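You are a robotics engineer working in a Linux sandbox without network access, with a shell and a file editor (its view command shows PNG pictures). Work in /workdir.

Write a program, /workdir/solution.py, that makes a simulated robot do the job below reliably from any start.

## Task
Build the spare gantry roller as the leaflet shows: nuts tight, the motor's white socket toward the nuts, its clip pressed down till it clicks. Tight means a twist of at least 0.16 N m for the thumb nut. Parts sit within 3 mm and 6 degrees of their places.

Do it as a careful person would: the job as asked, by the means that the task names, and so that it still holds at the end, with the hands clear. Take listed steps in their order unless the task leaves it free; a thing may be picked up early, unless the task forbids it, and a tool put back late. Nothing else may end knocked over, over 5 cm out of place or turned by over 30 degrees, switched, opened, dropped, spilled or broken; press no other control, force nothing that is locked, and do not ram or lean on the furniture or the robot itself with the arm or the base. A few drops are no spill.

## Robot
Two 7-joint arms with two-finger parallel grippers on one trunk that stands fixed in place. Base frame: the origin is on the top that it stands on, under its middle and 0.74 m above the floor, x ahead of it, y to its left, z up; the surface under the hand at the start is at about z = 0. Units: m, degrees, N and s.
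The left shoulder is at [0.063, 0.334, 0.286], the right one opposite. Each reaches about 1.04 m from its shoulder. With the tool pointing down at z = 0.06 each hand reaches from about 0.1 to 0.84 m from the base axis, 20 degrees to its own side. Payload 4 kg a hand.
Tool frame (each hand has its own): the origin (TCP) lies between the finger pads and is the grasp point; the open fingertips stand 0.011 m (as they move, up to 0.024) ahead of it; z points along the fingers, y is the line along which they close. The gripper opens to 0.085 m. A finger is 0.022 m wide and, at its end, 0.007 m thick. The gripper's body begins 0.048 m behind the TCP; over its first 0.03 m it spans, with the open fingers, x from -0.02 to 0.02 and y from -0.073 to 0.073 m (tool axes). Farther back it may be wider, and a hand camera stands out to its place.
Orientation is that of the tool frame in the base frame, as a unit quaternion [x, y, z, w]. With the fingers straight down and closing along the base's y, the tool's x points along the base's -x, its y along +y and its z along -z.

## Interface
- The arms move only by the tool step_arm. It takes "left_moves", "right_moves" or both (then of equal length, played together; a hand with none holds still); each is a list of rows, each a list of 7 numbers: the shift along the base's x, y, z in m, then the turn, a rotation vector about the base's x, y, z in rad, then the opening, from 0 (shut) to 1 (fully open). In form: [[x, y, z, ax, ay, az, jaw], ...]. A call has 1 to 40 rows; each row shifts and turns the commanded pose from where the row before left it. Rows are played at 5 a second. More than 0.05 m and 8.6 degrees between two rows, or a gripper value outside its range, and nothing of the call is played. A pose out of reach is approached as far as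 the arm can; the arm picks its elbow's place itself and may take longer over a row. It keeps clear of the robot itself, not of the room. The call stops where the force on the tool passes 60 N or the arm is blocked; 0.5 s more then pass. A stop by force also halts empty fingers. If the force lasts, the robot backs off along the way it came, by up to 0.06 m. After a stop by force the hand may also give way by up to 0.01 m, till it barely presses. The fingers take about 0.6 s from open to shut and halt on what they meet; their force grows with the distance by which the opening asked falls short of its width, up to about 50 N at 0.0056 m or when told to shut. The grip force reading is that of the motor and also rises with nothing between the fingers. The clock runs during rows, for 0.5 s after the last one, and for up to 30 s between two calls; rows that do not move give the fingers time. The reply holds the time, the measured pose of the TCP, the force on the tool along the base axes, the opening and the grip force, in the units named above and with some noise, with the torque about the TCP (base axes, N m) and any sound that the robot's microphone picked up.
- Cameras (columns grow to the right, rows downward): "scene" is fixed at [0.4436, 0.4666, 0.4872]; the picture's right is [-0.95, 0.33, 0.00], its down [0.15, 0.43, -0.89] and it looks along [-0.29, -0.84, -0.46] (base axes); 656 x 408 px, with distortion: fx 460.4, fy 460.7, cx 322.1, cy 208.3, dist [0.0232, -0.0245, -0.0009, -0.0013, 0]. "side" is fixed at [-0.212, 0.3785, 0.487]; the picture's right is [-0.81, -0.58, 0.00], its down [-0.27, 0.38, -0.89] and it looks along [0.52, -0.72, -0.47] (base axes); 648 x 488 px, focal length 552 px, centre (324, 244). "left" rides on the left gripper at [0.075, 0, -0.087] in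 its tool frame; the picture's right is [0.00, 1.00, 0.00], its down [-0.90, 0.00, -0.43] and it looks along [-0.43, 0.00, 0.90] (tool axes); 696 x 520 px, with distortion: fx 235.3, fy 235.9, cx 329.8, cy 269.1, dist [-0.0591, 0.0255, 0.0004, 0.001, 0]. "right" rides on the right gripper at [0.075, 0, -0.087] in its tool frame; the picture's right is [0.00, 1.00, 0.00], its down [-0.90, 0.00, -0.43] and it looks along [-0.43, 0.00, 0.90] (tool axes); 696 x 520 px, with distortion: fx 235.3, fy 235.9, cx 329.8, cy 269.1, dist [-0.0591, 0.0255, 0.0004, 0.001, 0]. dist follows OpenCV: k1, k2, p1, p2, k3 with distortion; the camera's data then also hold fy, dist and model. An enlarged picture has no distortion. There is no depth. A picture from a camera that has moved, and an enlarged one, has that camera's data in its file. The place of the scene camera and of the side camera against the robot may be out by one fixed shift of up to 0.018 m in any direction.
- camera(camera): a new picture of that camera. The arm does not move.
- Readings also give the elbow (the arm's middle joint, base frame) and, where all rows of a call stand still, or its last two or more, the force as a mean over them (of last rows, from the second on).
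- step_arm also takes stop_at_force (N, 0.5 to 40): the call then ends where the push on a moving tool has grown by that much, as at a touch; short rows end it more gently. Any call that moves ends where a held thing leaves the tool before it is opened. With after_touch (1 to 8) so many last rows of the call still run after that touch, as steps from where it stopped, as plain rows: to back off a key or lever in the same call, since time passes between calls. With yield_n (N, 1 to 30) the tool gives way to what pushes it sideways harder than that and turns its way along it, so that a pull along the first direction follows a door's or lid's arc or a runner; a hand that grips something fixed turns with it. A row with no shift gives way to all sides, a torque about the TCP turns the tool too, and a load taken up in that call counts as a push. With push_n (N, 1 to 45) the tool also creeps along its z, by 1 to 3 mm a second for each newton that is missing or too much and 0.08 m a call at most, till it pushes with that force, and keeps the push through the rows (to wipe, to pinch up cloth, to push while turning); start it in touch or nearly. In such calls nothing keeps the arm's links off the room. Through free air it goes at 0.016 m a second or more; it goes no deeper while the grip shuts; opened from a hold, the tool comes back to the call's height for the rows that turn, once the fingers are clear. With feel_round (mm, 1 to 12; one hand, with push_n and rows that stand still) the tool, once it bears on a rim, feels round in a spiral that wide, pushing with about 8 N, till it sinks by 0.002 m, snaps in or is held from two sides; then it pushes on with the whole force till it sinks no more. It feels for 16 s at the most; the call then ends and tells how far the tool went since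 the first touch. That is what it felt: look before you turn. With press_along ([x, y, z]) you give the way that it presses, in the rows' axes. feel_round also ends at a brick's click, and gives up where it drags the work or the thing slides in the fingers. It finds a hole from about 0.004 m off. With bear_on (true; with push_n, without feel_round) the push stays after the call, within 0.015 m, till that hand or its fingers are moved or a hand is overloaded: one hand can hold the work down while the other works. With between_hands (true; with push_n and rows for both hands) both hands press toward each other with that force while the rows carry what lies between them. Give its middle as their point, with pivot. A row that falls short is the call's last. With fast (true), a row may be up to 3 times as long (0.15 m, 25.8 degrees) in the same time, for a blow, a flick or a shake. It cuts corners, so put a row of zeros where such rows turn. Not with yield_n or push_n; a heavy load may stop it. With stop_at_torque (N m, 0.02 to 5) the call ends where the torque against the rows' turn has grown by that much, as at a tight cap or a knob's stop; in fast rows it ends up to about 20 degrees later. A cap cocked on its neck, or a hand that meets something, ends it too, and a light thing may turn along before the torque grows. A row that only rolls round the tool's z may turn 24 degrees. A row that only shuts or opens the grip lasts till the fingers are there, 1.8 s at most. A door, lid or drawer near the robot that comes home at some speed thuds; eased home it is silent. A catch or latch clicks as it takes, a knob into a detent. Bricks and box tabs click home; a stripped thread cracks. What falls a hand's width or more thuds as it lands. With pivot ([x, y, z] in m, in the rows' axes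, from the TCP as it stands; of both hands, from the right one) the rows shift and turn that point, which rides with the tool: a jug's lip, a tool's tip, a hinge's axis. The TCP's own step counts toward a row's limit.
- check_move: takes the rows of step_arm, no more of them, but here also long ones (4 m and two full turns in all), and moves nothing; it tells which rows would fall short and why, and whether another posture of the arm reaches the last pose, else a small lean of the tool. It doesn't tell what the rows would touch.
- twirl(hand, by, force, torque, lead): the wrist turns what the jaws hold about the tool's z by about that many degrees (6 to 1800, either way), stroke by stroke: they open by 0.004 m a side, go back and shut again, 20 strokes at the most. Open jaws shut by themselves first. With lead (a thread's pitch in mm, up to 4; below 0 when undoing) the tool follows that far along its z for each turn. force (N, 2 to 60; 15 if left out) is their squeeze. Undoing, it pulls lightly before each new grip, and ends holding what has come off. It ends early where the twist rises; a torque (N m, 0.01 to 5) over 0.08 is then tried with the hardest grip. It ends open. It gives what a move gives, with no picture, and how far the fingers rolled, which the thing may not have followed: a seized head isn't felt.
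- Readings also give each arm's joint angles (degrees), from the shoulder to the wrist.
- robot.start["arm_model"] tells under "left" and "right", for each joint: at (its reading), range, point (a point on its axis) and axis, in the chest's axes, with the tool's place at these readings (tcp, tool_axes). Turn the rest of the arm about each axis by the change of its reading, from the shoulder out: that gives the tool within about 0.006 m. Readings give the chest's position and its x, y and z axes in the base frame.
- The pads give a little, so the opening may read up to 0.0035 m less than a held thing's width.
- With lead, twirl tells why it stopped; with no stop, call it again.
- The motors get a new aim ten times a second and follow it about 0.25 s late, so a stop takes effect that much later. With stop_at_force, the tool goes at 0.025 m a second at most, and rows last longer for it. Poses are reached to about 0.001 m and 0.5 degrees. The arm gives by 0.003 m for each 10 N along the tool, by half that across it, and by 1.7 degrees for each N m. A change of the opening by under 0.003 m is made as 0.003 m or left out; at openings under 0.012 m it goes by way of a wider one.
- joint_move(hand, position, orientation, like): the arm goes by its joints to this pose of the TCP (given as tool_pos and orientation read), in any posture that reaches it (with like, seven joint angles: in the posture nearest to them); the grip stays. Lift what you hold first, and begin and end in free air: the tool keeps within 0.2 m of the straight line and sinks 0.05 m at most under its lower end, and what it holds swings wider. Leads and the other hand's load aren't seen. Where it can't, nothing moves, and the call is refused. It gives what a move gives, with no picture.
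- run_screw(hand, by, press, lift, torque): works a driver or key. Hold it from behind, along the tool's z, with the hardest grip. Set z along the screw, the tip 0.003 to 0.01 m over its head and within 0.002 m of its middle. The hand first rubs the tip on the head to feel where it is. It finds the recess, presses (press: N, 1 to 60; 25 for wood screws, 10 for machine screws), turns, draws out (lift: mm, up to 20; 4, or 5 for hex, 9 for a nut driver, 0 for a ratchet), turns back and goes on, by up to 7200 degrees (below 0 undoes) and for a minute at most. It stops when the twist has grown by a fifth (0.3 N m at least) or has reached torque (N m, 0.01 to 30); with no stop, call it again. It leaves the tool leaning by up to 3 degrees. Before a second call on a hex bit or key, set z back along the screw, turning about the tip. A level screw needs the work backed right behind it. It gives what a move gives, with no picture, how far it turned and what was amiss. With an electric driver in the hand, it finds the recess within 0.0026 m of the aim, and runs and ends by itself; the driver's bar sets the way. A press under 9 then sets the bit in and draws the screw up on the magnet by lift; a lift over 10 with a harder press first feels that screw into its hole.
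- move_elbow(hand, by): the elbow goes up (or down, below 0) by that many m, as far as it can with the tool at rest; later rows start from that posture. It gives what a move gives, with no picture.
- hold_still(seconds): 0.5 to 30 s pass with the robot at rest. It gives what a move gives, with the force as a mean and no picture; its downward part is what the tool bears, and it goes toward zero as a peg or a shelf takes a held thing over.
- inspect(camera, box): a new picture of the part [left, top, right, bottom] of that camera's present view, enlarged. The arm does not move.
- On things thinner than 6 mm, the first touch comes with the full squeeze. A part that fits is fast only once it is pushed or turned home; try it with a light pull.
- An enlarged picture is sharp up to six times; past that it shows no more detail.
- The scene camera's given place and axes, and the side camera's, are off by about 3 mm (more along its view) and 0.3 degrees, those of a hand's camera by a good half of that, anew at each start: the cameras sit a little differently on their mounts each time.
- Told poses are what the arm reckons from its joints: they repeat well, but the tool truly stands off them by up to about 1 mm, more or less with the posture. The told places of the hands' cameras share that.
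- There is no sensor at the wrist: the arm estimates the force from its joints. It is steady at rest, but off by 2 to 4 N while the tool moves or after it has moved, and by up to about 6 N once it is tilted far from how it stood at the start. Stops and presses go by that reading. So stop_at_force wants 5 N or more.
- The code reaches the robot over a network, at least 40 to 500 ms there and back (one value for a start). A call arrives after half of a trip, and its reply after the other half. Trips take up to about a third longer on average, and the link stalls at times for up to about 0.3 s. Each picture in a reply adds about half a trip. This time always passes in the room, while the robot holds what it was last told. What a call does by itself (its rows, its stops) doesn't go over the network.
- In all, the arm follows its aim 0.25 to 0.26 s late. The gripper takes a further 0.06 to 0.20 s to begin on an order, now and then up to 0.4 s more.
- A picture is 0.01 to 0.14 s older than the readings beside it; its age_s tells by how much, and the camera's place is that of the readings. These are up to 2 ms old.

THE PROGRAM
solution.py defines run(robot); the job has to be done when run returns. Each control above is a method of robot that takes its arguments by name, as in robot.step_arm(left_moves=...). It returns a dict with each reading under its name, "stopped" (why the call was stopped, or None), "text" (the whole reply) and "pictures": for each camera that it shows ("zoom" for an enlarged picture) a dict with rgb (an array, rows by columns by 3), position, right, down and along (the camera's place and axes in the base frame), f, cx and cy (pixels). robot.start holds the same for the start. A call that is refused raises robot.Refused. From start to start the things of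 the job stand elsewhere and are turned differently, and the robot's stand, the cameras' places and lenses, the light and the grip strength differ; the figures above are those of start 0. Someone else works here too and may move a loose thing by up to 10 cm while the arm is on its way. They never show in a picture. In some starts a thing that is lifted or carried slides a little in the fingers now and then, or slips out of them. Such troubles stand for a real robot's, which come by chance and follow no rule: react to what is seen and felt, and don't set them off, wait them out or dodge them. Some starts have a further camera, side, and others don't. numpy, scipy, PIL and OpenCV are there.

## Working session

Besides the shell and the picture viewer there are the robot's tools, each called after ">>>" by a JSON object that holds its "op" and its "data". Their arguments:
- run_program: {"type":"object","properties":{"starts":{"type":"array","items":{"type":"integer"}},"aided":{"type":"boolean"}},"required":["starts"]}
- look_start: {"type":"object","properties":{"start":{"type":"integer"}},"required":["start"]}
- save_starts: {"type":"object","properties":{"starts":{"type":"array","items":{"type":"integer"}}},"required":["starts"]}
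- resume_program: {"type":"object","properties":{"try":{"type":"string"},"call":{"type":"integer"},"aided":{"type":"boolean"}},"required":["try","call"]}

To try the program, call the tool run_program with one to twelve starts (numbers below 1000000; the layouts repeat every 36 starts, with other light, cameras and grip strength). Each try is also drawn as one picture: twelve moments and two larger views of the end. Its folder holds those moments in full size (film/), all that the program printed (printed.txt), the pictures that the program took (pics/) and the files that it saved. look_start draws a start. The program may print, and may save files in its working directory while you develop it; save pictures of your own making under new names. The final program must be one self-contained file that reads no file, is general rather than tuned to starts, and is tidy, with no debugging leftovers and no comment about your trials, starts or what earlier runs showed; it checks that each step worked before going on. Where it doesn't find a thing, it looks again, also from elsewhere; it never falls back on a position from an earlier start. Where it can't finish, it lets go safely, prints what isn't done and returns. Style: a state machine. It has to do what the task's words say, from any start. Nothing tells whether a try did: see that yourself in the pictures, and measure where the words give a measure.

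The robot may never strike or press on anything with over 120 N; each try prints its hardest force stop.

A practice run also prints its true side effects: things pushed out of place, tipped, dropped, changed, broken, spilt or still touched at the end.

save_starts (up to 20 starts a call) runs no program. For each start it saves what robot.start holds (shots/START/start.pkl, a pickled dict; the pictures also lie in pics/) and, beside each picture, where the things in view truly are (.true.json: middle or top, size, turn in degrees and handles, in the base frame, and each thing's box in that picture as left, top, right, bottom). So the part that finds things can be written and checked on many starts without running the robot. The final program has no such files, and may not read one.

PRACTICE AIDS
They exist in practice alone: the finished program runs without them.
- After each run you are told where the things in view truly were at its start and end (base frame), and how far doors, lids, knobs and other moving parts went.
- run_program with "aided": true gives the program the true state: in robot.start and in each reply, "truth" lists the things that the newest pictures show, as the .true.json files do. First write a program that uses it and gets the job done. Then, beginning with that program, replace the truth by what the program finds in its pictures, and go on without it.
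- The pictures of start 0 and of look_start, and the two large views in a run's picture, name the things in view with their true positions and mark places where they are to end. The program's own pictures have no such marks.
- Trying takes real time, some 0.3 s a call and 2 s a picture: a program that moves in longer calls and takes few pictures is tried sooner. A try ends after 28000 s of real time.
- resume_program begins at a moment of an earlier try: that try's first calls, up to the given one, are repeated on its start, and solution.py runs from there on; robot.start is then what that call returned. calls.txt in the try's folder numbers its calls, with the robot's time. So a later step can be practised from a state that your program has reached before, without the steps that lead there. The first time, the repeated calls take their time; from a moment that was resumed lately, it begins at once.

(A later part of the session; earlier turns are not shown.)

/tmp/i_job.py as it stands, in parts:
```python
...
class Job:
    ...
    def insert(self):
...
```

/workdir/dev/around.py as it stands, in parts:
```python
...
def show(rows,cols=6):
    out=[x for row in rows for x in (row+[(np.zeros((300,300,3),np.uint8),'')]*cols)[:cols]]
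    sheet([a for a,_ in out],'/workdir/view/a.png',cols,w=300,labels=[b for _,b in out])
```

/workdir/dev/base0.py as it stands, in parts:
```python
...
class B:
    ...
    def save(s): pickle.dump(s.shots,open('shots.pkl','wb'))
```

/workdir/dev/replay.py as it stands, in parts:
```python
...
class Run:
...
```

```bash
cd /workdir && cat src/h_lookout.py src/f_bench.py
```

```text
# ---------------------------------------------------------------- looking with the hands' cameras

class Lookout:
    """Takes the cameras to where they are needed, and keeps the room's list of parts up to date."""

    def __init__(self, planner):
        self.room, self.planner, self.hands = planner.room, planner, planner.hands
        self.stations = []

    def picture(self, hand, points=None, window=None):
        idle = self.planner.other(hand)
        window = window if points is None else hand.window(points)
        return hand.picture(window, self.room.tall_things() + idle.arm.solids(idle.joints))

    def close_look(self, hand, shape, pose, margin):
        corners = np.vstack([solid.corners for solid in shape.placed(pose)])
        return self.picture(hand, (corners[:, None] + margin * STAR).reshape(-1, 3))

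    def take_up(self, hand, gap=FULL_GAP):
        """Makes the hand the working one."""
        self.planner.working = hand
        if not hand.calibrated:
            self.calibrate(hand)
        if abs(hand.gap - gap) > 0.003:
            hand.set_gap(gap)

    def calibrate(self, hand):
        """Finds how the hand's camera really sits, from looks at the board with only the wrist turned."""
        room, arm, sightings = self.room, hand.arm, []
        corners = carry(room.jig, raised(rectangle(-0.092, 0.096, -0.095, 0.095), 0.012))
        blockers = room.seated_things() + BASE.placed(room.jig)
        bearing = np.arctan2(*(room.jig[:3, 3] - arm.shoulder)[1::-1]) / DEG
        options = []
        for x, lean, yaw in itertools.product((0, -0.02), (0, 8, -8, -16), range(0, 360, 30)):
            above = room.jig @ shift(x) @ turn("z", bearing) @ turn("y", lean) @ shift(z=0.2)
            options.append((abs(lean) + 100 * abs(x), hand, above @ turn("z", yaw) @ POINT_DOWN))
        posture = self.planner.quickest(options)[1].joints
        for roll in np.sign(posture[6] or 1) * np.array([115, 0, -115, -60, 60]):
            joints = np.r_[posture[:6], roll]
            tool = arm.tool_pose(joints)
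            if room.gauge()(*arm.balls(joints, WRIST_BALLS))[0] < 0.01:
                continue
            self.planner.travel(hand, Reach(tool, tool, joints, 0))
            hand.settle()
            view = self.picture(hand, corners)
            guess = search([view], JIG, [room.jig], 0.025, 1.5 * MM, room.seated_things())[0][1]
            found = fit([view], BOARD, guess, leeway(5, 5, 1.5, 2), (4, 2.5, 1.5, 1, 0.6), blockers)
            if found.support > 0.5:
                sightings.append((view.pose, inverse(view.pose) @ found.pose))
            if len(sightings) == 3:
                break
        else:
            raise Trouble(f"the {hand.name} camera does not make out the jig")

        def misfit(values):
            mount, jig = nudged(np.eye(4), values[:6]), nudged(room.jig, values[6:])
            errors = [step_between(jig, told @ mount @ seen) / leeway(0.2, 0.4, 0.12, 0.1) for told, seen in sightings]
            return np.concatenate([*errors, values / np.r_[leeway(2, 3, 0.2, 0.2), leeway(30, 1, 0.4, 5)]])

        values = least_squares(misfit, np.zeros(12), x_scale=MM).x
        hand.camera, hand.calibrated = hand.camera @ nudged(np.eye(4), values[:6]), True
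        room.jig = nudged(room.jig, values[6:] * (1, 1, 0, 0, 0, 1))

    def bench_cells(self, spacing):
        cells = carry(self.room.jig, grid(*WORK_AREA, spacing)).reshape(-1, 3)
        return cells[distance_to(self.room.tall_things() + self.room.walls, cells + (0, 0, 0.005), 0.02) > 0.005]

    def station(self, cells, weights, height):
        """The hand and the reach from which the camera shows most of the weighted cells."""
        options, tall = [], self.room.tall_things()
        for place in carry(self.room.jig, grid((-0.2, -0.42), (0.21, 0.43), 0.1)).reshape(-1, 3):
            for yaw in range(0, 360, 45):
                pose = shift(*place[:2], height) @ turn("z", yaw) @ POINT_DOWN
                view = self.hands[0].viewpoint(pose)
                view.blockers = [solid.moved(pose) for solid in gripper(85)[0][4:7] + gripper(85)[0][-4:]]
                repeats = sum(norm(view.eye - eye) < 0.08 for eye in self.stations[-6:])
                options.append((weights[overlooks(view, cells, tall)].sum() / (1 + repeats), pose))
        most = max(gain for gain, _ in options)
        return self.planner.quickest([(40 * (1 - gain / most) + self.planner.change_cost(hand), hand, pose)
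                                      for gain, pose in options for hand in self.hands], tries=30)

    def look_around(self, cells, weights, shapes, height=0.35, fallen=False):
        """Looks for parts from one more place, lowers the weights of the cells seen, and gives the views."""
        hand, reach = self.station(cells, weights, height)
        self.take_up(hand)
        self.planner.travel(hand, reach)
        whole = self.picture(hand)
        learn_bench(whole, self.room.jig)
        hand.first_view.bench = whole.bench
        self.stations.append(whole.eye)
        half = whole.size / 6
        middles = np.stack(np.meshgrid(*np.linspace(half, whole.size - half, 13).T), -1).reshape(-1, 2)
        covers = (abs(whole.project(cells) - middles[:, None]) < 0.85 * half).all(2) & overlooks(whole, cells)
        least_gain, views = 0.3 * (covers @ weights).max(), [whole]
        plate_on = any(part.seated and part.shape is PLATE for part in self.room.parts)
        while len(views) < 5 and (covers @ weights).max() > least_gain:
            best = (covers @ weights).argmax()
            view = self.picture(hand, window=np.r_[middles[best] - half, middles[best] + half])
            self.room.parts = [part for part in self.room.parts if not (fallen and is_gone(view, part, self.room))]
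            for level in [0, 0.014, PLATE_TOP * MM][:1 + fallen * (1 + plate_on)]:
                for part in recognise(view, shapes, self.room, fallen, level):
                    self.room.parts = merged(self.room.parts, part)
            weights[covers[best]] *= 0.1
            self.room.clutter = thinned(self.room.clutter, view)
            view.tones.clear()
            views.append(view)
        return views

    def locate(self, hand, part):
        """A loose part's fit from close by; it may lie higher than was thought, or lean."""
        view = self.close_look(hand, part.shape, part.pose, 0.012)
        blockers = self.room.small_things(part)
        found = pin_down(view, part.shape, part.pose, 0.008, blockers)
        if found.support < 0.65 or lowest_point(part.shape, part.pose) > 0.004:
            other = loose_fit(view, part.shape, found.pose, blockers, (-13, -5, 0, 5, 12), 18)
            if other.score > found.score + 0.05 and lowest_point(part.shape, other.pose) > -2 * MM:
                found = other
        if part.shape in ROUND:
            found.pose = despun(found.pose, part.pose)
        return found

    def in_fingers(self, hand, shape, in_hand):
        """The held part's fit in the tool's frame; it may have slid or turned between the pads."""
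        view = self.close_look(hand, shape, hand.pose @ in_hand, 0.008)
        view.pose, view.blockers = hand.camera, hand.solids(np.eye(4))
        play = np.array([4 * MM, 0.2 * MM, 4 * MM, 0.6 * DEG, 8 * DEG, (6 if shape is NUT else 0.4) * DEG])
        spins = [turn("z", yaw) for yaw in (headings(NUT, np.eye(4), 9) if shape is NUT else [0])]
        slides = [shift(x * MM, 0, z * MM) @ shift(z=0.015) @ turn("y", lean) @ shift(z=-0.015)
                  for x, z, lean in itertools.product((-3.5, 0, 3.5), (-2, 1, 6), (-8, 0, 8))]

        def merit(found):
            change = step_between(in_hand, found.pose)
            return found.score - norm(np.r_[change[:3] / MM, change[4] / DEG]) / 70

        rough = [fit([view], shape, slide @ in_hand @ spin, play, (2.5, 1.5, 1))
                 for slide, spin in zip(slides, itertools.cycle(spins))]
        starts = [in_hand] + [found.pose for found in sorted(rough, key=merit)[-3:]]
        fine = [fit([view], shape, start @ spin, play, (1.2, 0.8, 0.6, 0.4)) for start in starts for spin in spins]
        found = max(fine, key=merit)
        if shape in ROUND:
            found.pose = despun(found.pose, in_hand)
        return found

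    def jig_from(self, hand, held):
        """The jig's pose as the hand's camera has it from here, by the base or by the plate on it."""
        plate = next((part for part in self.room.parts if part.seated and part.shape is PLATE), None)
        shape, offset = (BASE, np.eye(4)) if plate is None else (PLATE, shift(z=PLATE_TOP * MM))
        others = [solid for part in self.room.parts if part.seated and part is not plate for solid in part.solids()]
        guess = self.room.jig @ offset
        view = self.close_look(hand, shape, guess, 0.004)
        found = fit([view], shape, guess, leeway(2, 1.5, 0.6, 0.6), (2.5, 1.5, 1, 0.6, 0.4), others + held)
        return found.pose @ inverse(offset) if found.support > 0.4 else self.room.jig

    def shows_seated(self, hand, part, seat):
        view, blockers = self.close_look(hand, part.shape, seat, 0.01), self.room.small_things(part)
        starts = [(seat, 0.003)] + [(shift(*offset * MM) @ seat, 0.001) for offset in circle(2, count=6)]
        fits = (pin_down(view, part.shape, start, reach, blockers) for start, reach in starts)
        bounds = leeway(4, 4, 3, 360 if part.shape in ROUND else 6)
        return any(found.score > 0.5 and (abs(step_between(seat, found.pose)) < bounds).all() for found in fits)

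    def on_bolt(self, hand, nut, seat):
        """How far over its seat the nut shows on the bolt, or None."""
        view, blockers = self.close_look(hand, NUT, seat, 0.015), self.room.small_things(nut)
        found = best_of(pin_down(view, NUT, shift(z=rise * MM) @ seat, 0.002, blockers) for rise in range(0, 10, 2))
        return (found.pose - seat)[2, 3] if found.score > 0.5 and norm((found.pose - seat)[:2, 3]) < 0.004 else None

    def on_seat(self, hand, part, seat):
        """Whether a picture shows the part sitting on the seat: from here, or else from other sides."""
        for _ in range(2):
            if self.shows_seated(hand, part, seat):
                return True
            poses = [shift(*seat[:2, 3], 0.17) @ turn("z", yaw) @ POINT_DOWN for yaw in range(0, 360, 30)]
            options = [(0, hand, pose) for pose in poses if pose[:3, 0] @ hand.pose[:3, 0] < 0.3]
            self.planner.travel(*self.planner.quickest(options))
            hand.settle()
        return self.shows_seated(hand, part, seat)


# ---------------------------------------------------------------- finding things on the bench

STOCK = {PLATE: 1, MOTOR: 1, CLIP: 1, WHEEL: 3, NUT: 3, IDLER: 2, SPACER: 6}
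ROUND = (WHEEL, NUT, IDLER, SPACER)
WORK_AREA = np.array([(-0.34, -0.6), (0.38, 0.54)])     # in the jig's frame
ON_SIDE = turn("y", -90)
ON_HEAD = turn("x", 180)
RESTS = {
    PLATE: [shift(z=8.2 * MM)],
    MOTOR: [shift(z=28 * MM), shift(z=21 * MM) @ ON_SIDE @ turn("z", 180)],
    CLIP: [shift(z=9.9 * MM) @ ON_SIDE],
    WHEEL: [shift(z=7 * MM)],
    NUT: [shift(z=9 * MM)],
    IDLER: [shift(z=6 * MM)],
    SPACER: [shift(z=5 * MM)],
}
FALLEN = {
    PLATE: [],
    MOTOR: [shift(z=21 * MM) @ ON_SIDE @ turn("z", roll) for roll in (90, -90)]
    + [shift(z=20.8 * MM) @ turn("y", -81.3), shift(z=48 * MM) @ ON_HEAD],
    CLIP: [np.eye(4)],
    WHEEL: [shift(z=17 * MM) @ ON_SIDE],
    NUT: [shift(z=13.6 * MM) @ ON_SIDE, shift(z=12.4 * MM) @ turn("y", -57), shift(z=9 * MM) @ ON_HEAD],
    IDLER: [shift(z=8.4 * MM) @ ON_SIDE],
    SPACER: [shift(z=7.5 * MM) @ ON_SIDE],
}


def grid(low, high, spacing):
    xs, ys = (np.arange(a, b, spacing) for a, b in zip(low, high))
    return np.stack(np.broadcast_arrays(xs[:, None], ys[None, :], 0.0), -1)


def sees(view, points, blockers=()):
    result = view.inside(view.project(points)) & ((points - view.eye) @ view.pose[:3, 2] > 0)
    result[result] = ~hidden(points[result], view.eye, [*view.blockers, *blockers])
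    return result


def overlooks(view, points, blockers=()):
    """Which points the view sees steeply enough for parts to be recognised there."""
    return (norm((points - view.eye)[:, :2]) < 0.8 * view.eye[2]) & sees(view, points, blockers)


def bench_shows(view, points, blockers=()):
    """For each point: whether the view sees it, and whether bare bench shows behind it."""
    seen = sees(view, points, blockers)
    return seen, seen & (view.colours_at(view.project(points), 1)[..., TABLE] > 0.5)


def learn_bench(view, jig):
    """Takes the bench's tint from the stretch on either side of the jig."""
    cells = carry(jig, grid((-0.25, -0.5), (0.15, 0.5), 0.01)).reshape(-1, 3)
    cells = cells[sees(view, cells, JIG.placed(jig)[:1])]
    if len(cells) > 200:
        view.bench = np.median(tints(sample(view.tone(1)[0], view.project(cells)) ** 2), axis=0)


def find_jig(views):
    poses = [shift(0.35) @ turn("z", yaw) for yaw in range(-30, 31, 6)]
    fits = [fit([view], JIG, pose, leeway(10, 0.1, 0.1, 5), (8, 5, 3, 2))
            for _, pose in search(views, JIG, poses, (0.3, 0.7), 4 * MM, count=2) for view in views]
    best = max(fits, key=lambda found: found.score)
    return best.pose if best.score > 0.45 else None


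def find_leaflet(views, jig):
    """The leaflet's solid; if it does not show, one that covers all the space beyond the jig."""
    poses = [jig @ shift(0.22) @ turn("z", yaw) for yaw in range(-16, 17, 2)]
    score, pose = search(views, LEAFLET, poses, (0.12, 0.2), 4 * MM)[0]
    if score * len(views) < 0.6:
        return box(140, 460, -320, 320, 0, 290).moved(jig)
    return LEAFLET.placed(fit(views, LEAFLET, pose, leeway(4, 0.1, 0.1, 2), (6, 4, 3)).pose)[0]


def find_walls(views, jig):
    """Walls stand where the bench is seen to end, beyond the jig and to its right."""
    cells = grid((-0.3, -1.0), (0.9, 0.6), 0.006)
    bare = np.any([bench_shows(view, carry(jig, cells))[1] for view in views], axis=0)
    pieces, _ = ndimage.label(ndimage.binary_opening(bare, iterations=3))
    bench = cells[(pieces > 0) & (np.bincount(pieces.ravel())[pieces] > 250)] / MM
    far, right = bench[:, 0].max(initial=300), bench[:, 1].min(initial=-300)
    walls = box(far, far + 500, -2000, 2000, 0, 2000), box(-1500, 1500, right - 500, right, 0, 2000)
    return [wall.moved(jig) for wall in walls]


def map_clutter(views, room):
    """Points that fill whatever stands on the bench besides the known things."""
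    cells = carry(room.jig, grid(*(WORK_AREA + [(0, 0), (0, 0.1)]), 0.004))
    small = room.small_things()
    known = room.tall_things() + small

    def carve(points):
        seen, bare = np.any([bench_shows(view, points, known) for view in views], axis=0)
        return seen, ~bare

    def before_known_thing(view, points):
        behind = view.eye + (points - view.eye) * view.eye[2] / (view.eye[2] - points[:, 2:])
        return sees(view, points, known) & hidden(behind, view.eye, small, 2 * MM)

    seen, covered = carve(cells + (0, 0, 0.002))
    loose = distance_to(known + room.walls, cells.reshape(-1, 3) + (0, 0, 0.002), 0.01).reshape(seen.shape) > 0.003
    loose &= cells[..., 0] > -0.03
    footprint = ndimage.binary_opening(seen & covered & loose, np.ones((2, 2)))
    footprint = ndimage.binary_dilation(footprint, iterations=4, mask=covered & loose)
    column, points = cells[footprint], []
    for height in np.arange(0.002, 0.06, 0.005):
        column = column[carve(column + (0, 0, height))[1]]
        if height > 0.015:
            column = column[~np.any([before_known_thing(view, column + (0, 0, height)) for view in views], axis=0)]
        if not len(column):
            break
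        points.append(column + (0, 0, height))
    return cKDTree(np.vstack(points)) if points else None


def thinned(clutter, view):
    """The clutter without the points through which the view shows bare bench."""
    points = [] if clutter is None else clutter.data[~bench_shows(view, clutter.data)[1]]
    return cKDTree(points) if len(points) else None


def is_upright(pose):
    return abs(pose[2, 2]) > 0.8


def has_tipped(shape, pose):
    return shape in (*ROUND, MOTOR) and not is_upright(pose)


def headings(shape, pose, step):
    """The turns about the vertical, so many degrees apart, that make a part look different."""
    if shape in ROUND and is_upright(pose):
        return np.arange(0, 36 if shape is NUT else 1, step)
    return np.arange(0, 360 if shape in (PLATE, MOTOR, CLIP, NUT) else 180, step)


def best_of(fits):
    return max(fits, key=lambda found: found.score)


def stands_out(view, shape, pose):
    """The share of the ground round a ring that differs from it in colour."""
    spots = carry(pose, np.vstack([shape.colours(pose, view.eye)[0], (0, 0, 0)]))
    around = pose[:3, 3] + raised(circle(shape.solids[0].radius + 0.006, count=24), 0)
    own, ground = (tints(sample(view.tone(1)[0], view.project(points)) ** 2) for points in (spots, around))
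    return np.clip(norm((ground - np.median(own, axis=0)) * (1, 1, 0.4)) / 0.12, 0, 1).mean()


def shows_pulley(view, pose):
    """Whether bright metal shows where a motor in this pose has its pulley; many a dark thing is like its body."""
    spots = carry(pose, [(x * MM, y * MM, z * MM) for x, y in circle(4, count=4) for z in (-25, -21, -17, -13)])
    colours = view.colours_at(view.project(spots), MM / view.pixel_size(spots[0]))
    return (colours[:, GREY] * (1 - colours[:, DARK]) * sees(view, spots, MOTOR.placed(pose)[:3])).mean() > 0.15


def rated(view, shape, found):
    """A ring on its side shows few edges, which any straight edge mimics; so its surroundings count too."""
    if shape in ROUND and has_tipped(shape, found.pose):
        found.bonus = (1.2 * stands_out(view, shape, found.pose) - 1) * found.colour
    return found


def loose_fit(view, shape, pose, blockers, lifts, tilt):
    """The best fit from starts at other heights along the line of sight, level and tilted all ways."""
    leans = np.vstack([(0, 0), circle(tilt, count=5)])
    sight = (pose[:3, 3] - view.eye) / (pose[2, 3] - view.eye[2])
    starts = [nudged(pose, np.r_[lift * MM * sight, lean * DEG, 0]) for lift in lifts for lean in leans]
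    reaches = np.array([2, 1.3, 0.8, 0.5]) * shape.pitch
    best = best_of(fit([view], shape, start, leeway(8, 8, 8, 8), reaches, blockers) for start in starts)
    return rated(view, shape, fit([view], shape, best.pose, leeway(5, 5, 5, 5), (1.5, 1, 0.7), blockers))


def rolled_fit(view, pose, blockers):
    """The best fit of a motor that lies on any of its sides or edges, and maybe with one end raised."""
    middle = carry(pose, (0, 0, 0.024))
    level = shift(*middle) @ turn("z", np.arctan2(-pose[1, 2], -pose[0, 2]) / DEG)
    starts = [level @ turn("y", slope - 90) @ turn("z", roll) @ shift(z=-0.024)
              for slope in (-12, 0, 12) for roll in range(0, 360, 22)]
    rough = [fit([view], MOTOR, start, leeway(8, 5, 10, 10), (6, 4, 2.5), blockers) for start in starts]
    rough.sort(key=lambda found: -found.score)
    return best_of(loose_fit(view, MOTOR, found.pose, blockers, (0,), 6) for found in rough[:4])


def pin_down(view, shape, guess, reach, blockers=()):
    """The best fit of a part that lies within reach of the guess, about as the guess has it."""
    grain = max(shape.pitch * MM / 3, view.pixel_size(guess[:3, 3]))

    def fit_among(yaws):
        poses = [nudged(guess, np.array([0, 0, 0, 0, 0, yaw * DEG])) for yaw in yaws]
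        pose = search([view], shape, poses, reach, grain, blockers)[0][1]
        if shape is PLATE:
            return loose_fit(view, shape, pose, blockers, (0, 11), 10)
        reaches = np.array([2, 1.2, 0.7]) * grain / MM
        return rated(view, shape, fit([view], shape, pose, leeway(3, 1.5, 0.6, 6), reaches, blockers))

    if shape is MOTOR and has_tipped(shape, guess):
        flat = fit_among((-6, -3, 0, 3, 6))
        return best_of([flat, rolled_fit(view, flat.pose, blockers)])
    if has_tipped(shape, guess):
        return best_of(fit_among(yaw + np.array([-6, 0, 6])) for yaw in headings(shape, guess, 18))
    if shape in ROUND:
        return fit_among(headings(shape, guess, 6))
    quarters = (0, 90, 180, 270) if shape is MOTOR else (0,)
    return fit_among([quarter + yaw for quarter in quarters for yaw in (-6, -3, 0, 3, 6)])


def is_gone(view, part, room):
    """Whether the view plainly shows a loose ring's place without the ring."""
    if part.seated or part.shape not in ROUND or not overlooks(view, part.pose[None, :3, 3])[0]:
        return False
    found = pin_down(view, part.shape, part.pose, 0.004, room.small_things(part))
    return found.seen > 0.9 and found.score < 0.35


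def recognise(view, shapes, room, fallen=False, level=0.0):
    """The parts of these shapes that the view shows lying loose: on the bench, or at a level on the jig."""
    area = ((-0.09, -0.09), (0.1, 0.1)) if level else WORK_AREA
    cells = carry(room.jig, grid(*area, 0.02)).reshape(-1, 3)
    cells = cells[sees(view, cells + (0, 0, level))] + (0, 0, level)
    if not len(cells):
        return []
    middle, reach = (cells.min(0) + cells.max(0)) / 2, np.ptp(cells[:, :2], axis=0) / 2 + 0.01
    blockers = [solid for part in room.parts if part.seated or part.shape not in shapes for solid in part.solids()]
    blockers += BASE.placed(room.jig)[1:]
    barred = room.tall_things() + room.walls + JIG.placed(room.jig) + blockers

    def is_possible(pose, tipped):
        own, below = distance_to(barred, np.array([pose[:3, 3], (*pose[:2, 3], abs(level - 0.003))]), 0.01)
        return own > 0.004 * tipped and (below < 0) == (level > 0)

    parts = []
    for shape in shapes:
        for rest in RESTS[shape] + FALLEN[shape] * fallen:
            poses = [shift(*middle) @ turn("z", yaw) @ rest for yaw in headings(shape, rest, 12)]
            grain, tipped = (1 if shape in ROUND else 2) * MM, has_tipped(shape, rest)
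            hits = search([view], shape, poses, reach, grain, blockers, 40 if tipped else STOCK[shape] + 2)
            likely = [pose for score, pose in hits if score > 0.3 and is_possible(pose, tipped)]
            if shape is MOTOR and rest[2, 2] < 0.5:
                likely = [pose for pose in likely if shows_pulley(view, pose)][:2]
            elif tipped:
                likely = [pose for pose in likely if stands_out(view, shape, pose) > 0.85][:4]
            for pose in likely:
                found = pin_down(view, shape, pose, 4 * grain, blockers)
                part = Part(shape, found.pose, found.score)
                part.score -= 0.15 * sum(ghost.shape is shape and overlap(ghost, part) for ghost in room.ghosts)
                if part.score > (0.5 if tipped or level else 0.4):
                    parts = merged(parts, part)
        if shape not in (IDLER, SPACER):
            blockers = blockers + [solid for part in parts if part.shape is shape for solid in part.solids()]
    return parts


def overlap(part, other):
    ours, theirs = (np.array([each.pose[:3, 3], np.mean([solid.middle for solid in each.solids()], axis=0)])
                    for each in (part, other))
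    reach = max(each.shape.solids[0].radius for each in (part, other))
    return norm((ours - theirs)[:, :2]).min() < min(0.9 * reach, 0.03)


def merged(parts, new):
    """The list with the new sighting, unless a better one has its place. Things may lie on the seated plate."""
    rivals = [part for part in parts if overlap(part, new) and not (part.seated and part.shape is PLATE)]
    if any(part.seated or part.score >= new.score for part in rivals):
        return parts
    return [part for part in parts if part not in rivals] + [new]
```

```bash
cd /workdir && ls runs/040_start214/pics | awk -F_ '$1>=608 && $1<=626' | tr '\n' ' '; cat src/b_shapes.py | sed -n '1,400p' | grep -n "CLIP\|MOTOR" -A8 | head -90
```

```text
608_left.json 608_left.png 609_zoom.json 609_zoom.png 612_zoom.json 612_zoom.png 623_left.json 623_left.png 624_zoom.json 624_zoom.png 113:SEAT_X, PLATE_TOP, CLIP_TOP = 47.25, 58.1, 52.3
114-
115-
116-def draw_board(shape):
117-    """Origin on the bench between the two side bolts, x toward the motor's end."""
118-    shape.block(rounded(rectangle(-81.7, 86.3, -85, 85), [12.2] * 4), 0, 12, top=0.7, bottom=0.2)
119-    shape.paint(WOOD, [(x, y, 12) for x in (-65, -35, 0, 35, 70) for y in (-73, 73)], (0, 0, 1))
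120-    shape.paint(WOOD, [(x, y, 12) for x in (-65, 72) for y in (-47, 47)], (0, 0, 1))
121-    return shape
--
271:    outer, inner, top, under, half = 24.65, 21.72, CLIP_TOP, 48.7, 9.82
272-    clip.solids += [box(-half, half, inner, outer, 0, top), box(-half, half, -outer, -inner, 0, top),
273-                    box(-half, half, -outer, outer, under, top)]
274-    for x, side in itertools.product((1, -1), repeat=2):
275-        flank = (x, 0, 0)
276-        clip.line((x * half, side * outer, 3), (x * half, side * outer, top - 3), flank, (0, side, 0), 0.4)
277-        clip.line((x * half, side * inner, 3), (x * half, side * inner, under - 3), flank, (0, -side, 0), 0.4)
278-        clip.line((x * half, side, top), (x * half, side * (outer - 3), top), flank, (0, 0, 1), 0.4)
279-        clip.line((x * half, 0, under), (x * half, side * 19, under), flank, (0, 0, -1), 0.4)
--
294:PLATE, MOTOR, CLIP = draw_plate(), draw_motor(), draw_clip()
```

```bash
cd /workdir && sed -n '225,320p' src/b_shapes.py; cat src/g_grips.py; python - <<'X'
from PIL import Image
ims=[Image.open(f'runs/040_start214/pics/{n}.png').convert('RGB') for n in ('609_zoom','612_zoom','624_zoom')]
W=sum(i.width for i in ims); H=max(i.height for i in ims)
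o=Image.new('RGB',(W,H)); x=0
for i in ims: o.paste(i,(x,0)); x+=i.width
o=o.resize((1500,int(H*1500/W))); o.save('view/a.png'); print(o.size)
X
```

```text
    for x, y in BOLTS:
        plate.loop(circle(4.48, x, y), 0, UP, UP, 1.5)
    plate.loop(circle(11.6, SEAT_X, 0), 0, UP, UP, 0.7)
    plate.loop(rounded(rectangle(SEAT_X - 24.6, SEAT_X + 24.6, -28.55, 28.55), [3] * 4), 9, UP, OUT, 0.6)
    for side in (1, -1):
        near, far = sorted(SEAT_X + side * np.array([21.45, 24.6]))
        plate.solids.append(box(near, far, -28.5, 28.5, -2, 9))
        plate.solids.append(box(SEAT_X - 24.6, SEAT_X + 24.6, *sorted((side * 25.2, side * 28.5)), -2, 9))
        plate.line((SEAT_X + side * 21.45, -20, 9), (SEAT_X + side * 21.45, 20, 9), (0, 0, 1), crease=0.6)
        plate.line((SEAT_X - 9, side * 25.2, 9), (SEAT_X + 9, side * 25.2, 9), (0, 0, 1), crease=0.6)
    plate.solids.append(box(-27, 14.5, -4, 4, -2, 14))
    spots = ((-62, 2), (-42, 14), (-25, 28), (-20, 14), (0, 16), (-10, 44), (0, 30), (13, 44), (30, 38))
    plate.paint(GREY, [(x, side * y, 0) for side in (1, -1) for x, y in spots], (0, 0, 1))
    return plate


def draw_motor():
    """Origin in the middle of the front face, z toward the back, the socket on the -x side."""
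    motor = Shape("motor", 2.5)
    motor.block(octagon(21, 3.9), 0, 8.3, top=None, bottom=0.1, uprights=0)
    motor.block(octagon(20.85, 6.2), 8.3, 39, top=None, bottom=None, uprights=0)
    motor.block(octagon(21, 3.9), 39, 47.3, top=0.1, bottom=None, uprights=0)
    motor.solids += [prism(circle(7.9, count=10), -28, 0), box(-26.5, -20, -8, 8, 36.2, 44.8)]
    motor.barrel(7.9, -24, -11)
    for x, y in itertools.product((15.5, -15.5), repeat=2):
        motor.loop(circle(2.9, x, y), 47.8, UP)
    motor.loop(rectangle(5.5, 18.1, -11.6, 11.6), 47.9, UP)
    for y in (-8, 8):
        motor.line((-26.5, y, 37), (-26.5, y, 44), (-1, 0, 0), (0, np.sign(y), 0), 0.4)
        motor.line((-26, y, 44.8), (-21.5, y, 44.8), (0, 0, 1), (0, np.sign(y), 0), 0.4)
    for z, face in ((36.2, -1), (44.8, 1)):
        motor.line((-26.5, -7, z), (-26.5, 7, z), (-1, 0, 0), (0, 0, face), 0.4)
    motor.paint(GREY, [(-24, y, 44.8) for y in (-5, 0, 5)] + [(16, y, 48) for y in (-9, 0, 9)], (0, 0, 1))
    motor.paint(DARK, [(x, y, 48) for x in (-15, -7, 0) for y in (-9, 9)], (0, 0, 1))
    motor.paint(GREY, [(-26.5, y, z) for y in (-7, 0, 7) for z in (36.9, 44.1)], (-1, 0, 0))
    for face, across in zip(raised(circle(1, count=4), 0), raised(np.roll(circle(1, count=4), 1, 0), 0)):
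        motor.paint(DARK, [21 * face + k * across + (0, 0, z) for k in (-12, 12) for z in (5, 24, 43)], face)
        motor.paint(GREY, [7 * face + (0, 0, -14)], face)
    for y in (-8, 8):
        motor.paint(GREY, [(-24, y, z) for z in (38, 40.5, 43)], (0, np.sign(y), 0))
    return motor


def draw_clip():
    """Origin between the tips of the legs, z toward the bridge, y from leg to leg."""
    clip = Shape("clip", 2)
    outer, inner, top, under, half = 24.65, 21.72, CLIP_TOP, 48.7, 9.82
    clip.solids += [box(-half, half, inner, outer, 0, top), box(-half, half, -outer, -inner, 0, top),
                    box(-half, half, -outer, outer, under, top)]
    for x, side in itertools.product((1, -1), repeat=2):
        flank = (x, 0, 0)
        clip.line((x * half, side * outer, 3), (x * half, side * outer, top - 3), flank, (0, side, 0), 0.4)
        clip.line((x * half, side * inner, 3), (x * half, side * inner, under - 3), flank, (0, -side, 0), 0.4)
        clip.line((x * half, side, top), (x * half, side * (outer - 3), top), flank, (0, 0, 1), 0.4)
        clip.line((x * half, 0, under), (x * half, side * 19, under), flank, (0, 0, -1), 0.4)
        clip.paint(BLUE, [(x * half, side * 23.2, z) for z in (6, 18, 30, 42)] + [(x * half, side * 10, 50.2)], flank)
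        clip.paint(BLUE, [(x * 5, side * outer, z) for z in (10, 40)], (0, side, 0))
        clip.paint(BLUE, [(x * 5, side * inner, z) for z in (10, 30)], (0, -side, 0))
        clip.paint(BLUE, [(x * 5, side * y, top) for y in (6, 18)], (0, 0, 1))
        bevel = (0, side * 0.7, 0.7)
        clip.line((x, side * outer, top - 2.2), (x * 9, side * outer, top - 2.2), (0, side, 0), bevel, 0.3)
        clip.line((x, side * (outer - 2.2), top), (x * 9, side * (outer - 2.2), top), (0, 0, 1), bevel, 0.6)
        clip.line((x, side * 23.2, 0), (x * 9, side * 23.2, 0), (0, side, 0.1), (0, -side, 0.1))
    return clip


BOARD, BASE = draw_board(Shape("board", 4)), draw_base(Shape("base", 3))
JIG, LEAFLET = draw_base(draw_board(Shape("jig", 4))), draw_leaflet()
SPACER, IDLER, WHEEL, NUT = draw_spacer(), draw_idler(), draw_wheel(), draw_nut()
PLATE, MOTOR, CLIP = draw_plate(), draw_motor(), draw_clip()


# ---------------------------------------------------------------- grips and the leaflet's steps

@dataclass(eq=False)
class Grip:
    pose: np.ndarray    # the tool in the part's frame
    width: float
    opening: float      # the gap on the way in and out
    pitch: float
    cost: float
    drop: float         # how far over its seat a ring is let go, where the fingers reach below it


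def grip(width, tips, yaw=0, pitch=0, cost=0.0, spare=12, drop=0):
    """The fingertips' middle is at tips (mm); the tool leans by pitch about the closing line."""
    pose = turn("z", yaw) @ shift(*np.array(tips) * MM) @ turn("y", pitch) @ POINT_DOWN
    return Grip(pose @ shift(z=-fingertip(width * MM)), width * MM, (width + spare) * MM, pitch, cost, drop * MM)


def leaning_grips(width, lowest, yaws=(0,), pitches=(0, 15, 30, 45), spare=12):
    """Grips that bring the fingers' lowest corner down to one height, close to the part's axis."""
    grips = []
    for yaw, pitch in itertools.product(yaws, sorted({*pitches, *(-pitch for pitch in pitches)})):
        sine, cosine = np.sin(pitch * DEG), np.cos(pitch * DEG)
        x = np.sign(pitch) * (np.interp(abs(pitch), (15, 45), (5, 1.5)) - 11 * abs(cosine))
        grips.append(grip(width, (x, 0, lowest + np.sign(cosine) * 11 * abs(sine)), yaw, pitch, spare=spare))
    return grips


def edge_grips(width, lowest, yaw=0):
    """Grips with the fingers' edges and little room to spare, for a part that lies close to something."""
    return [grip(width, (x, 0, lowest), yaw, cost=12, spare=7) for x in (7, -7)]


def wall_grips(width, radius, lowest, yaws=(0,)):
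    """Grips on the near half of a ring, leaning away from something tall that it has rolled up to."""
    return [grip(width, (side * max(11 * np.cos(pitch * DEG) + 3 - radius, -3), 0, lowest + 11 * np.sin(pitch * DEG)),
                 yaw, side * pitch, 20, spare=8) for yaw in yaws for pitch in (30, 48) for side in (1, -1)]


def laid_down(grips, z=0):
    """The grips from above for a part that lies on its side, about the point z on its axis."""
    return [replace(hold, pose=shift(z=z * MM) @ inverse(ON_SIDE) @ hold.pose, cost=hold.cost + 12) for hold in grips]


def lying_ring_grips(radius, half_height):
    """Grips at 45 degrees, to stand a ring up, and others that only get it out of a tight place."""
    x = min(radius - 9.3, 4)
    z = x - half_height + 0.5
    drop, thickness = max(9.5 - half_height - z, 0), 2 * half_height + 2
    righting = [grip(2 * radius, (-side * x, 0, z), 0, side * 45, 10, drop=drop) for side in (1, -1)]
    by_rim = leaning_grips(2 * radius, -3, pitches=(0, 25)) + edge_grips(2 * radius, -3)
    by_faces = leaning_grips(thickness, -3, (90,), (0, 25)) + edge_grips(thickness, -3, 90)
    by_half = wall_grips(thickness, radius, max(1.7 - radius, -10), (90, 75, 105))
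    return righting + laid_down(by_rim + by_faces + by_half)


GRIPS = {
    SPACER: leaning_grips(16, -3.3) + edge_grips(16, -3.3) + lying_ring_grips(8, 3.5),
    IDLER: leaning_grips(18, -4.5) + edge_grips(18, -4.5) + lying_ring_grips(9, 6),
    WHEEL: leaning_grips(34, -5.5) + edge_grips(34, -3) + lying_ring_grips(17, 7),
    NUT: [grip(28, (0, 0, 3))] + leaning_grips(28, -5, pitches=(15, 30, 45)) + edge_grips(28, 0)
    + [grip(28, (-side * 4.4, 0, 0), 0, side * pitch, 3) for side in (1, -1) for pitch in (45, 135)]
    + laid_down(leaning_grips(28, -3, pitches=(0, 25)), 3) + laid_down(wall_grips(18, 13, -10, (90,)))
    + [grip(17.4, (0, 0, -3), 0, 180, 12)],
    PLATE: leaning_grips(8, 2, (0, 180), spare=16),
    MOTOR: [grip(42, (0, 0, 21 if abs(pitch) < 90 else 27), yaw, pitch, spare=20)
            for yaw in (0, 180) for pitch in range(-135, 136, 15)]
    + [grip(42, (np.sign(pitch) * 10, 0, 20), yaw, pitch, 5, 24) for yaw in (90, 270) for pitch in (45, -45)]
    + [grip(42, (np.sign(pitch) * -3, 0, 15), yaw, pitch, 8, 24) for yaw in (90, 270) for pitch in (65, -65, 90, -90)],
    CLIP: [grip(49.3, (0, 0, 38), 0, 0, 8, 14)] + laid_down(leaning_grips(4, -3, (90, 270), spare=16), CLIP_TOP - 2)
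    + [grip(49.3, (-side * depth, 0, z), 0, side * pitch, 8 * (side > 0), 14) for side in (1, -1)
       for pitch, depth, z in ((45, 0, 38), (65, 3, 36), (90, 6, 36), (115, 3, 40), (135, 0, 44))],
}

DRAG_STANCES = (    # costs and poses of the shut fingertips on a ring's top: flat, on a short edge or on a long one
    [(0.5 * np.hypot(x, y), shift(x * MM, y * MM)) for x in (0, 9, -9) for y in (0, 5, -5)]
    + [(0.2 * lean + 4 + abs(y) / 2, shift(x * MM, y * MM) @ turn("y", -lean) @ shift(-0.011))
       for lean, x in ((25, 4), (25, -4), (45, 0)) for y in (0, 5, -5)]
    + [(12 + y, shift(y=side * y * MM) @ turn("x", side * 45) @ shift(y=-side * 0.007))
       for side in (1, -1) for y in (0, 5)])


def seats(places, height):
    return [shift(x * MM, y * MM, height * MM) for x, y in places]


STEPS = [
    (IDLER, seats(PINS, 37)),
    (SPACER, seats(BOLTS, 21)),
    (WHEEL, seats(BOLTS, 33)),
    (SPACER, seats(BOLTS, 45)),
    (PLATE, seats([(0, 0)], PLATE_TOP)),
    (NUT, seats(BOLTS, PLATE_TOP + 9)),
    (MOTOR, seats([(SEAT_X, 0)], PLATE_TOP)),
    (CLIP, seats([(SEAT_X, 0)], PLATE_TOP)),
]


def twins(shape, pose):
    """The poses in which the part looks and works just the same."""
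    if shape in ROUND and is_upright(pose):
        return [pose @ turn("z", yaw) for yaw in range(0, 360, 15)]
    turned = [pose, pose @ turn("z", 180)] if shape in (*ROUND, CLIP) else [pose]
    return turned + [twin @ ON_HEAD for twin in turned if shape in (WHEEL, IDLER, SPACER)]


def lowest_point(shape, pose):
    return min(solid.corners[:, 2].min() for solid in shape.placed(pose))


def lean_of(tool):
    return np.arccos(np.clip(-tool[2, 2], -1, 1)) / DEG


@dataclass
class Plan:
    part: Part
    hand: Hand
    grip: Grip
    pick: Reach
    place: Reach
    cost: float
    to_seat: bool


class Tactics:
    """Works out which hand takes a part in which grip, so that it can also be set down.

    One of these serves for one decision, since it remembers what it has worked out.
    """

    def __init__(self, planner, hand_costs):
        self.room, self.planner, self.hand_costs = planner.room, planner, hand_costs
        self.known_tools, self.known_reaches = {}, {}

    def shunned(self, tool):
        return sum(15 for failed in self.room.tried if (abs(step_between(failed, tool)) < leeway(15, 15, 12, 25)).all())

    def tools(self, part, pose, hold, rise, slanting):
        """(cost, tool, hover) for each way that the fingers can get at the part in this pose."""
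        clearance = self.room.gauge(part)
        balls = np.vstack([gripper(round(gap / MM))[1][::2] for gap in (hold.opening, hold.width)] + [WRIST_BALLS])
        found = []
        for tool in (twin @ hold.pose for twin in twins(part.shape, pose)):
            if lean_of(tool) < STEEPEST:
                hovers = [(0, shift(z=rise) @ tool)]
                if slanting and lean_of(tool) > 8:
                    hovers.append((2, tool @ shift(z=-rise)))
                cost, hover = min(((extra + self.planner.hand_cost(clearance, tool, hover, balls), hover)
                                   for extra, hover in hovers), key=lambda option: option[0])
                found.append((cost + self.shunned(tool), tool, hover))
        return [option for option in found if np.isfinite(option[0])]

    def reaches(self, hand, part, pose, hold, picking):
        """The ways in which a hand can take the part from a pose, or bring it there."""
        on_jig = self.room.on_jig(pose)
        key = (part, pose.tobytes(), hold, picking)
        if key not in self.known_tools:
            top = max([BOLT_TIP * MM] + [solid.corners[:, 2].max() for solid in self.room.seated_things()])
            if on_jig and not picking:
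                pose = shift(z=hold.drop) @ pose
            rise = top + 0.02 - lowest_point(part.shape, pose) if on_jig else 0.075
            self.known_tools[key] = self.tools(part, pose, hold, rise, not on_jig)
        if (hand, key) not in self.known_reaches:
            clearance = self.room.gauge(part)
            found = [self.planner.reach(hand, clearance, tool, hover, cost)
                     for cost, tool, hover in self.known_tools[key]]
            self.known_reaches[hand, key] = [reach for reach in found if reach]
            if part.shape is NUT and on_jig:
                for reach in self.known_reaches[hand, key]:
                    reach.cost += max(abs(reach.joints[6]) - 50, 0) / 6
        return self.known_reaches[hand, key]

    def transfer(self, part, start, goal, grips, to_seat):
        """The cheapest plan that takes the part from start (None: it is in the hand) to goal, or None."""
        ranked, ends = [], [goal] if start is None else [start, goal]
        for hold in grips:
            leans = [min(lean_of(twin @ hold.pose) for twin in twins(part.shape, pose)) for pose in ends]
            if max(leans) < STEEPEST:
                ranked += [(hold.cost + 0.15 * sum(leans) + cost, hand, hold) for hand, cost in self.hand_costs.items()]
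        best, bound = None, np.inf
        for base, hand, hold in sorted(ranked, key=lambda option: option[0]):
            if base > bound:
                break
            if start is None:
                picks = [Reach(hand.pose, hand.pose, hand.joints, 0)]
            else:
                picks = self.reaches(hand, part, start, hold, True)
            for pick, place in itertools.product(picks, self.reaches(hand, part, goal, hold, False) if picks else ()):
                moving = 0.6 * travel_time(hand.joints, pick.joints) + 0.6 * travel_time(pick.joints, place.joints)
                cost = base + pick.cost + place.cost + moving
                if best is None or cost < best.cost:
                    best, bound = Plan(part, hand, hold, pick, place, cost, to_seat), cost - min(place.cost, 10) - 3
        return best

    def direct(self, part, start, seat):
        """A nut goes to its bolt only in the upright grip, in which it can be turned."""
        return self.transfer(part, start, seat, GRIPS[part.shape][:1 if part.shape is NUT else None], True)

    def free_spots(self, part):
        """A few bare places on the bench that both arms reach with ease, near the jig and near the part."""
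        cells = carry(self.room.jig, grid((-0.12, -0.4), (0.18, 0.45), 0.02)).reshape(-1, 3)
        free = self.room.gauge(part, cap=0.1)(cells[:, None] + (0, 0, 0.008), np.zeros(1))
        costs = norm(cells - part.pose[:3, 3]) + norm(cells - self.room.jig[:3, 3]) - 12 * free
        for hand in self.planner.hands:
            costs += 6 * np.maximum(0, abs(norm((cells - hand.arm.shoulder)[:, :2]) - 0.47) - 0.19)
        costs[free < norm(part.shape.rims[:, :2]).max() + 0.01] = np.inf
        spots = []
        while len(spots) < 3 and np.isfinite(costs.min()):
            spots.append(cells[costs.argmin()])
            costs[norm(cells - spots[-1]) < 0.12] = np.inf
        return spots

    def detour(self, part, start, seat, grips):
        """A plan that puts the part down where it is easier to take to its seat, or None."""
        shape, stations = part.shape, []
        up = part.pose[2, :3]
        rests = RESTS[shape] + [rest for rest in FALLEN[shape] if up[2] < -0.5 < rest[2, 2] or up @ rest[2, :3] > 0.9]
        for spot, rest in itertools.product(self.free_spots(part), rests):
            for yaw in headings(shape, rest, 45):
                pose = shift(*spot) @ turn("z", yaw) @ rest
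                onward = self.direct(part, pose, seat)
                uncertain = (80 if rest[2, 2] > part.pose[2, 2] + 0.5 else 120) + self.planner.dice.uniform(0, 20)
                stations.append((onward.cost if onward else uncertain, pose))
        plans = []
        for cost, pose in sorted(stations, key=lambda station: station[0]):
            plan = self.transfer(part, start, pose, grips, False)
            if plan:
                plan.cost += cost + 15
                plans.append(plan)
            if len(plans) == 4:
                break
        return min(plans, key=lambda plan: plan.cost, default=None)

    def drag(self, part):
        """A plan to pull the part into the open with the shut fingertips on its top, or None."""
        clearance, balls = self.room.gauge(part), gripper(0)[1]
        body = outline_balls(part.shape, shift(z=0.002) @ part.pose)[:, :3]
        top = max(part.solids(), key=lambda solid: solid.corners[:, 2].max().round(3))
        touch = shift(*top.middle[:2], top.corners[:, 2].max() + 0.001)
        around = raised(top.middle[:2] + circle(top.radius + 0.012, count=16), body[:, 2].min() + 0.002)
        ways = [way for way in raised(circle(0.035, count=16), 0)
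                if clearance(body + np.linspace(0.15, 1, 6)[:, None, None] * way, np.zeros(1)).min() > -1.5 * MM]
        ways.sort(key=lambda way: -np.minimum(clearance((around + way)[:, None], np.zeros(1)), 0.003).sum())
        options = []
        for yaw, (cost, stance) in itertools.product(range(0, 360, 30), DRAG_STANCES):
            tool = touch @ turn("z", yaw) @ POINT_DOWN @ stance @ shift(z=-fingertip(0))
            cost += self.planner.hand_cost(clearance, tool, shift(z=0.075) @ tool, balls) + self.shunned(tool)
            options += [(cost + extra, hand, tool) for hand, extra in self.hand_costs.items() if np.isfinite(cost)]
        for cost, hand, tool in sorted(options, key=lambda option: option[0])[:60]:
            way = next((way for way in ways
                        if np.isfinite(self.planner.hand_cost(clearance, tool, shift(*way) @ tool, balls))), None)
            pick = None if way is None else self.planner.reach(hand, clearance, tool, shift(z=0.075) @ tool, cost)
            if pick:
                hold = Grip(inverse(part.pose) @ tool, 0, 0, 0, 0, 0)
                return Plan(part, hand, hold, pick, replace(pick, tool=shift(*way) @ tool), pick.cost + 160, False)
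        return None

    def choose(self, parts, seat):
        """The plan for the first of the parts that is easy to take, else the best there is, or None."""
        plans = []
        for part in parts:
            plans += filter(None, [self.direct(part, part.pose, seat)])
            if plans and plans[-1].cost - plans[-1].place.cost < 12:
                break
        if min((plan.cost for plan in plans), default=np.inf) > 55:
            plans += filter(None, (self.detour(part, part.pose, seat, GRIPS[part.shape]) for part in parts[:3]))
        if min((plan.cost for plan in plans), default=np.inf) > 170:
            plans += filter(None, (self.drag(part) for part in parts[:3] if part.shape in ROUND))
        return min(plans, key=lambda plan: plan.cost, default=None)
(1500, 371)
```

View /workdir/view/a.png

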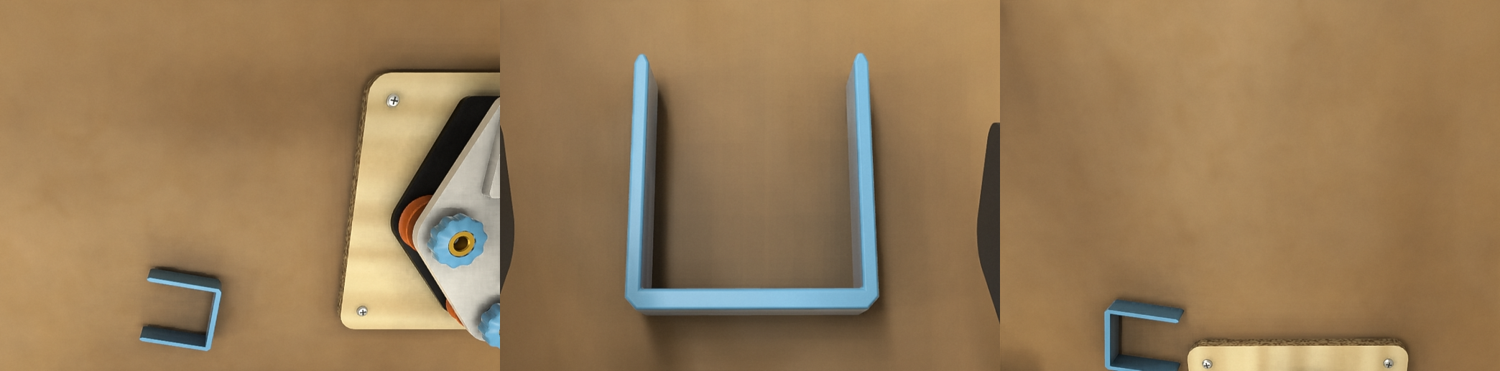

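```bash
cd /workdir && cat dev/replay.py; cat dev/around.py; cat dev/cp.py; ls runs/040_start214/pics | tail -3;  ls runs/040_start214/pics | head -3
```

```text
from lib import *
import json, os
SH={s.name:s for s in (JIG,BOARD,BASE,LEAFLET,*STOCK)}
class Run:
    def __init__(s,name):
        s.dir=sorted(glob.glob(f'/workdir/runs/{name}*'))[0]; s.d=pickle.load(open(s.dir+'/dump.pkl','rb')); s.start=int(s.dir.split('start')[-1].split('_')[0])
        files=[f for f in sorted(glob.glob(s.dir+'/pics/*.png'),key=lambda f:int(os.path.basename(f).split('_')[0])) if not os.path.basename(f).startswith('000')]
        s.files=dict(zip(sorted(s.d['views']),files[-len(s.d['views']):]))
    def view(s,n):
        m=s.d['views'][n]; f=s.files[n]; p=json.load(open(f[:-4]+'.json')); p['rgb']=cv2.imread(f)[...,::-1].copy()
        v=View(p,m['bench'],[x.moved(m['tool']) for x in gripper(round(m['gap']/MM))[0]]+[Solid(c) for c in m['blockers']]); v.meta=m; v.number=n
        if 'mount' in m: v.pose=v.pose@m['mount']; m['camera']=CAMERA@m['mount']
        else: v.pose=m['pose']
        return v
    def room(s,n=None):
        r=Room(); r.jig=s.d['jig']; r.furniture=[Solid(c) for c in s.d['furniture']]; r.walls=[Solid(c) for c in s.d['walls']]
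        r.clutter=None if s.d['clutter'] is None else cKDTree(s.d['clutter'])
        r.parts=[Part(SH[a],b,c,d) for a,b,c,d in s.d['parts']] if n is None else [Part(SH[a],b,1,d) for a,b,d in s.d['views'][n]['parts']]
        return r
    def last_fit(s,n): 
        f=[f for f in s.d['fits'] if n in f[0]]; return f[-1] if f else None
    def show(s,ns,out='view/a.png',cols=4,w=490):
        ims=[]
        for n in ns:
            f=s.last_fit(n); ims.append(over(s.view(n),[(SH[f[1]],f[3])] if f else []))
        sheet(ims,out,cols,w=w,labels=list(ns))
if __name__=='__main__':
    r=Run(sys.argv[1]); ns=[int(a) for a in sys.argv[2:]] or sorted(r.files); r.show(ns,cols=min(len(ns),3 if len(ns)<10 else 5),w=660 if len(ns)<10 else 396)
"""crops around a place from the later pictures of a run"""
from replay import *
def crops(run,p,after,count,half=.045,step=1):
    r=Run(run); p=np.array(p)*MM; out=[]
    for n in sorted(r.files):
        if n>after and r.d['views'][n]['zoom']:
            v=r.view(n)
            if (p-v.eye)@v.pose[:3,2]>0 and not hidden(p[None],v.eye,v.blockers)[0] and v.inside(v.project(p[None]),60)[0]:
                u=v.project(p[None])[0].astype(int); k=int(half/v.pixel_size(p))
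                im=cv2.copyMakeBorder(v.rgb,k,k,k,k,cv2.BORDER_CONSTANT)[u[1]:u[1]+2*k,u[0]:u[0]+2*k]
                out.append((cv2.resize(im,(300,300)),'%s #%d'%(run[9:],n)))
                if len(out)==count*step: break
    return out[::step]
def show(rows,cols=6):
    out=[x for row in rows for x in (row+[(np.zeros((300,300,3),np.uint8),'')]*cols)[:cols]]
    sheet([a for a,_ in out],'/workdir/view/a.png',cols,w=300,labels=[b for _,b in out])
"""loads a checkpoint offline"""
import sys,glob,types
sys.path.insert(0,'/workdir/dev')
from lib import *
import lib
def load(run,n,state=''):
    src=open('/workdir/dev/hooks.py').read()
    g=lib.__dict__
    exec(src[src.index('def _named'):src.index('def _save')].replace("and v.__module__ == Job.__module__","and v.__module__ == Job.__module__"),g)
    import pickle,io,zlib
    named=g['_named']()
    robot=types.SimpleNamespace(start={},Refused=Exception)
    class U(pickle.Unpickler):
        def persistent_load(s,k): return {'robot':robot,'none':None,'dict':{}}[k[0]] if len(k)==1 else named[k]
    f=sorted(glob.glob(f'/workdir/runs/{run}*/cp_{n}_{state}*.z'))[0]
    job,state,n=U(io.BytesIO(zlib.decompress(open(f,'rb').read()))).load()
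    job.room.__dict__.setdefault('tried',[])
    return job
998_zoom.png
999_zoom.json
999_zoom.png
1001_right.json
1001_right.png
1002_zoom.json
```

```bash
cd /workdir && python - <<'X'
import sys; sys.path.insert(0,'dev')
from around import *
r=Run('040_start214')
print([n for n in sorted(r.files) if 498<n<515 or 605<n<640])
r.show([502,507,511,610,615,620],cols=3,w=560)
X
```

```text
[502, 507, 511, 514, 610, 615, 620, 623, 624, 626, 627, 628, 629, 631, 632, 634, 635, 636, 637, 638]
```

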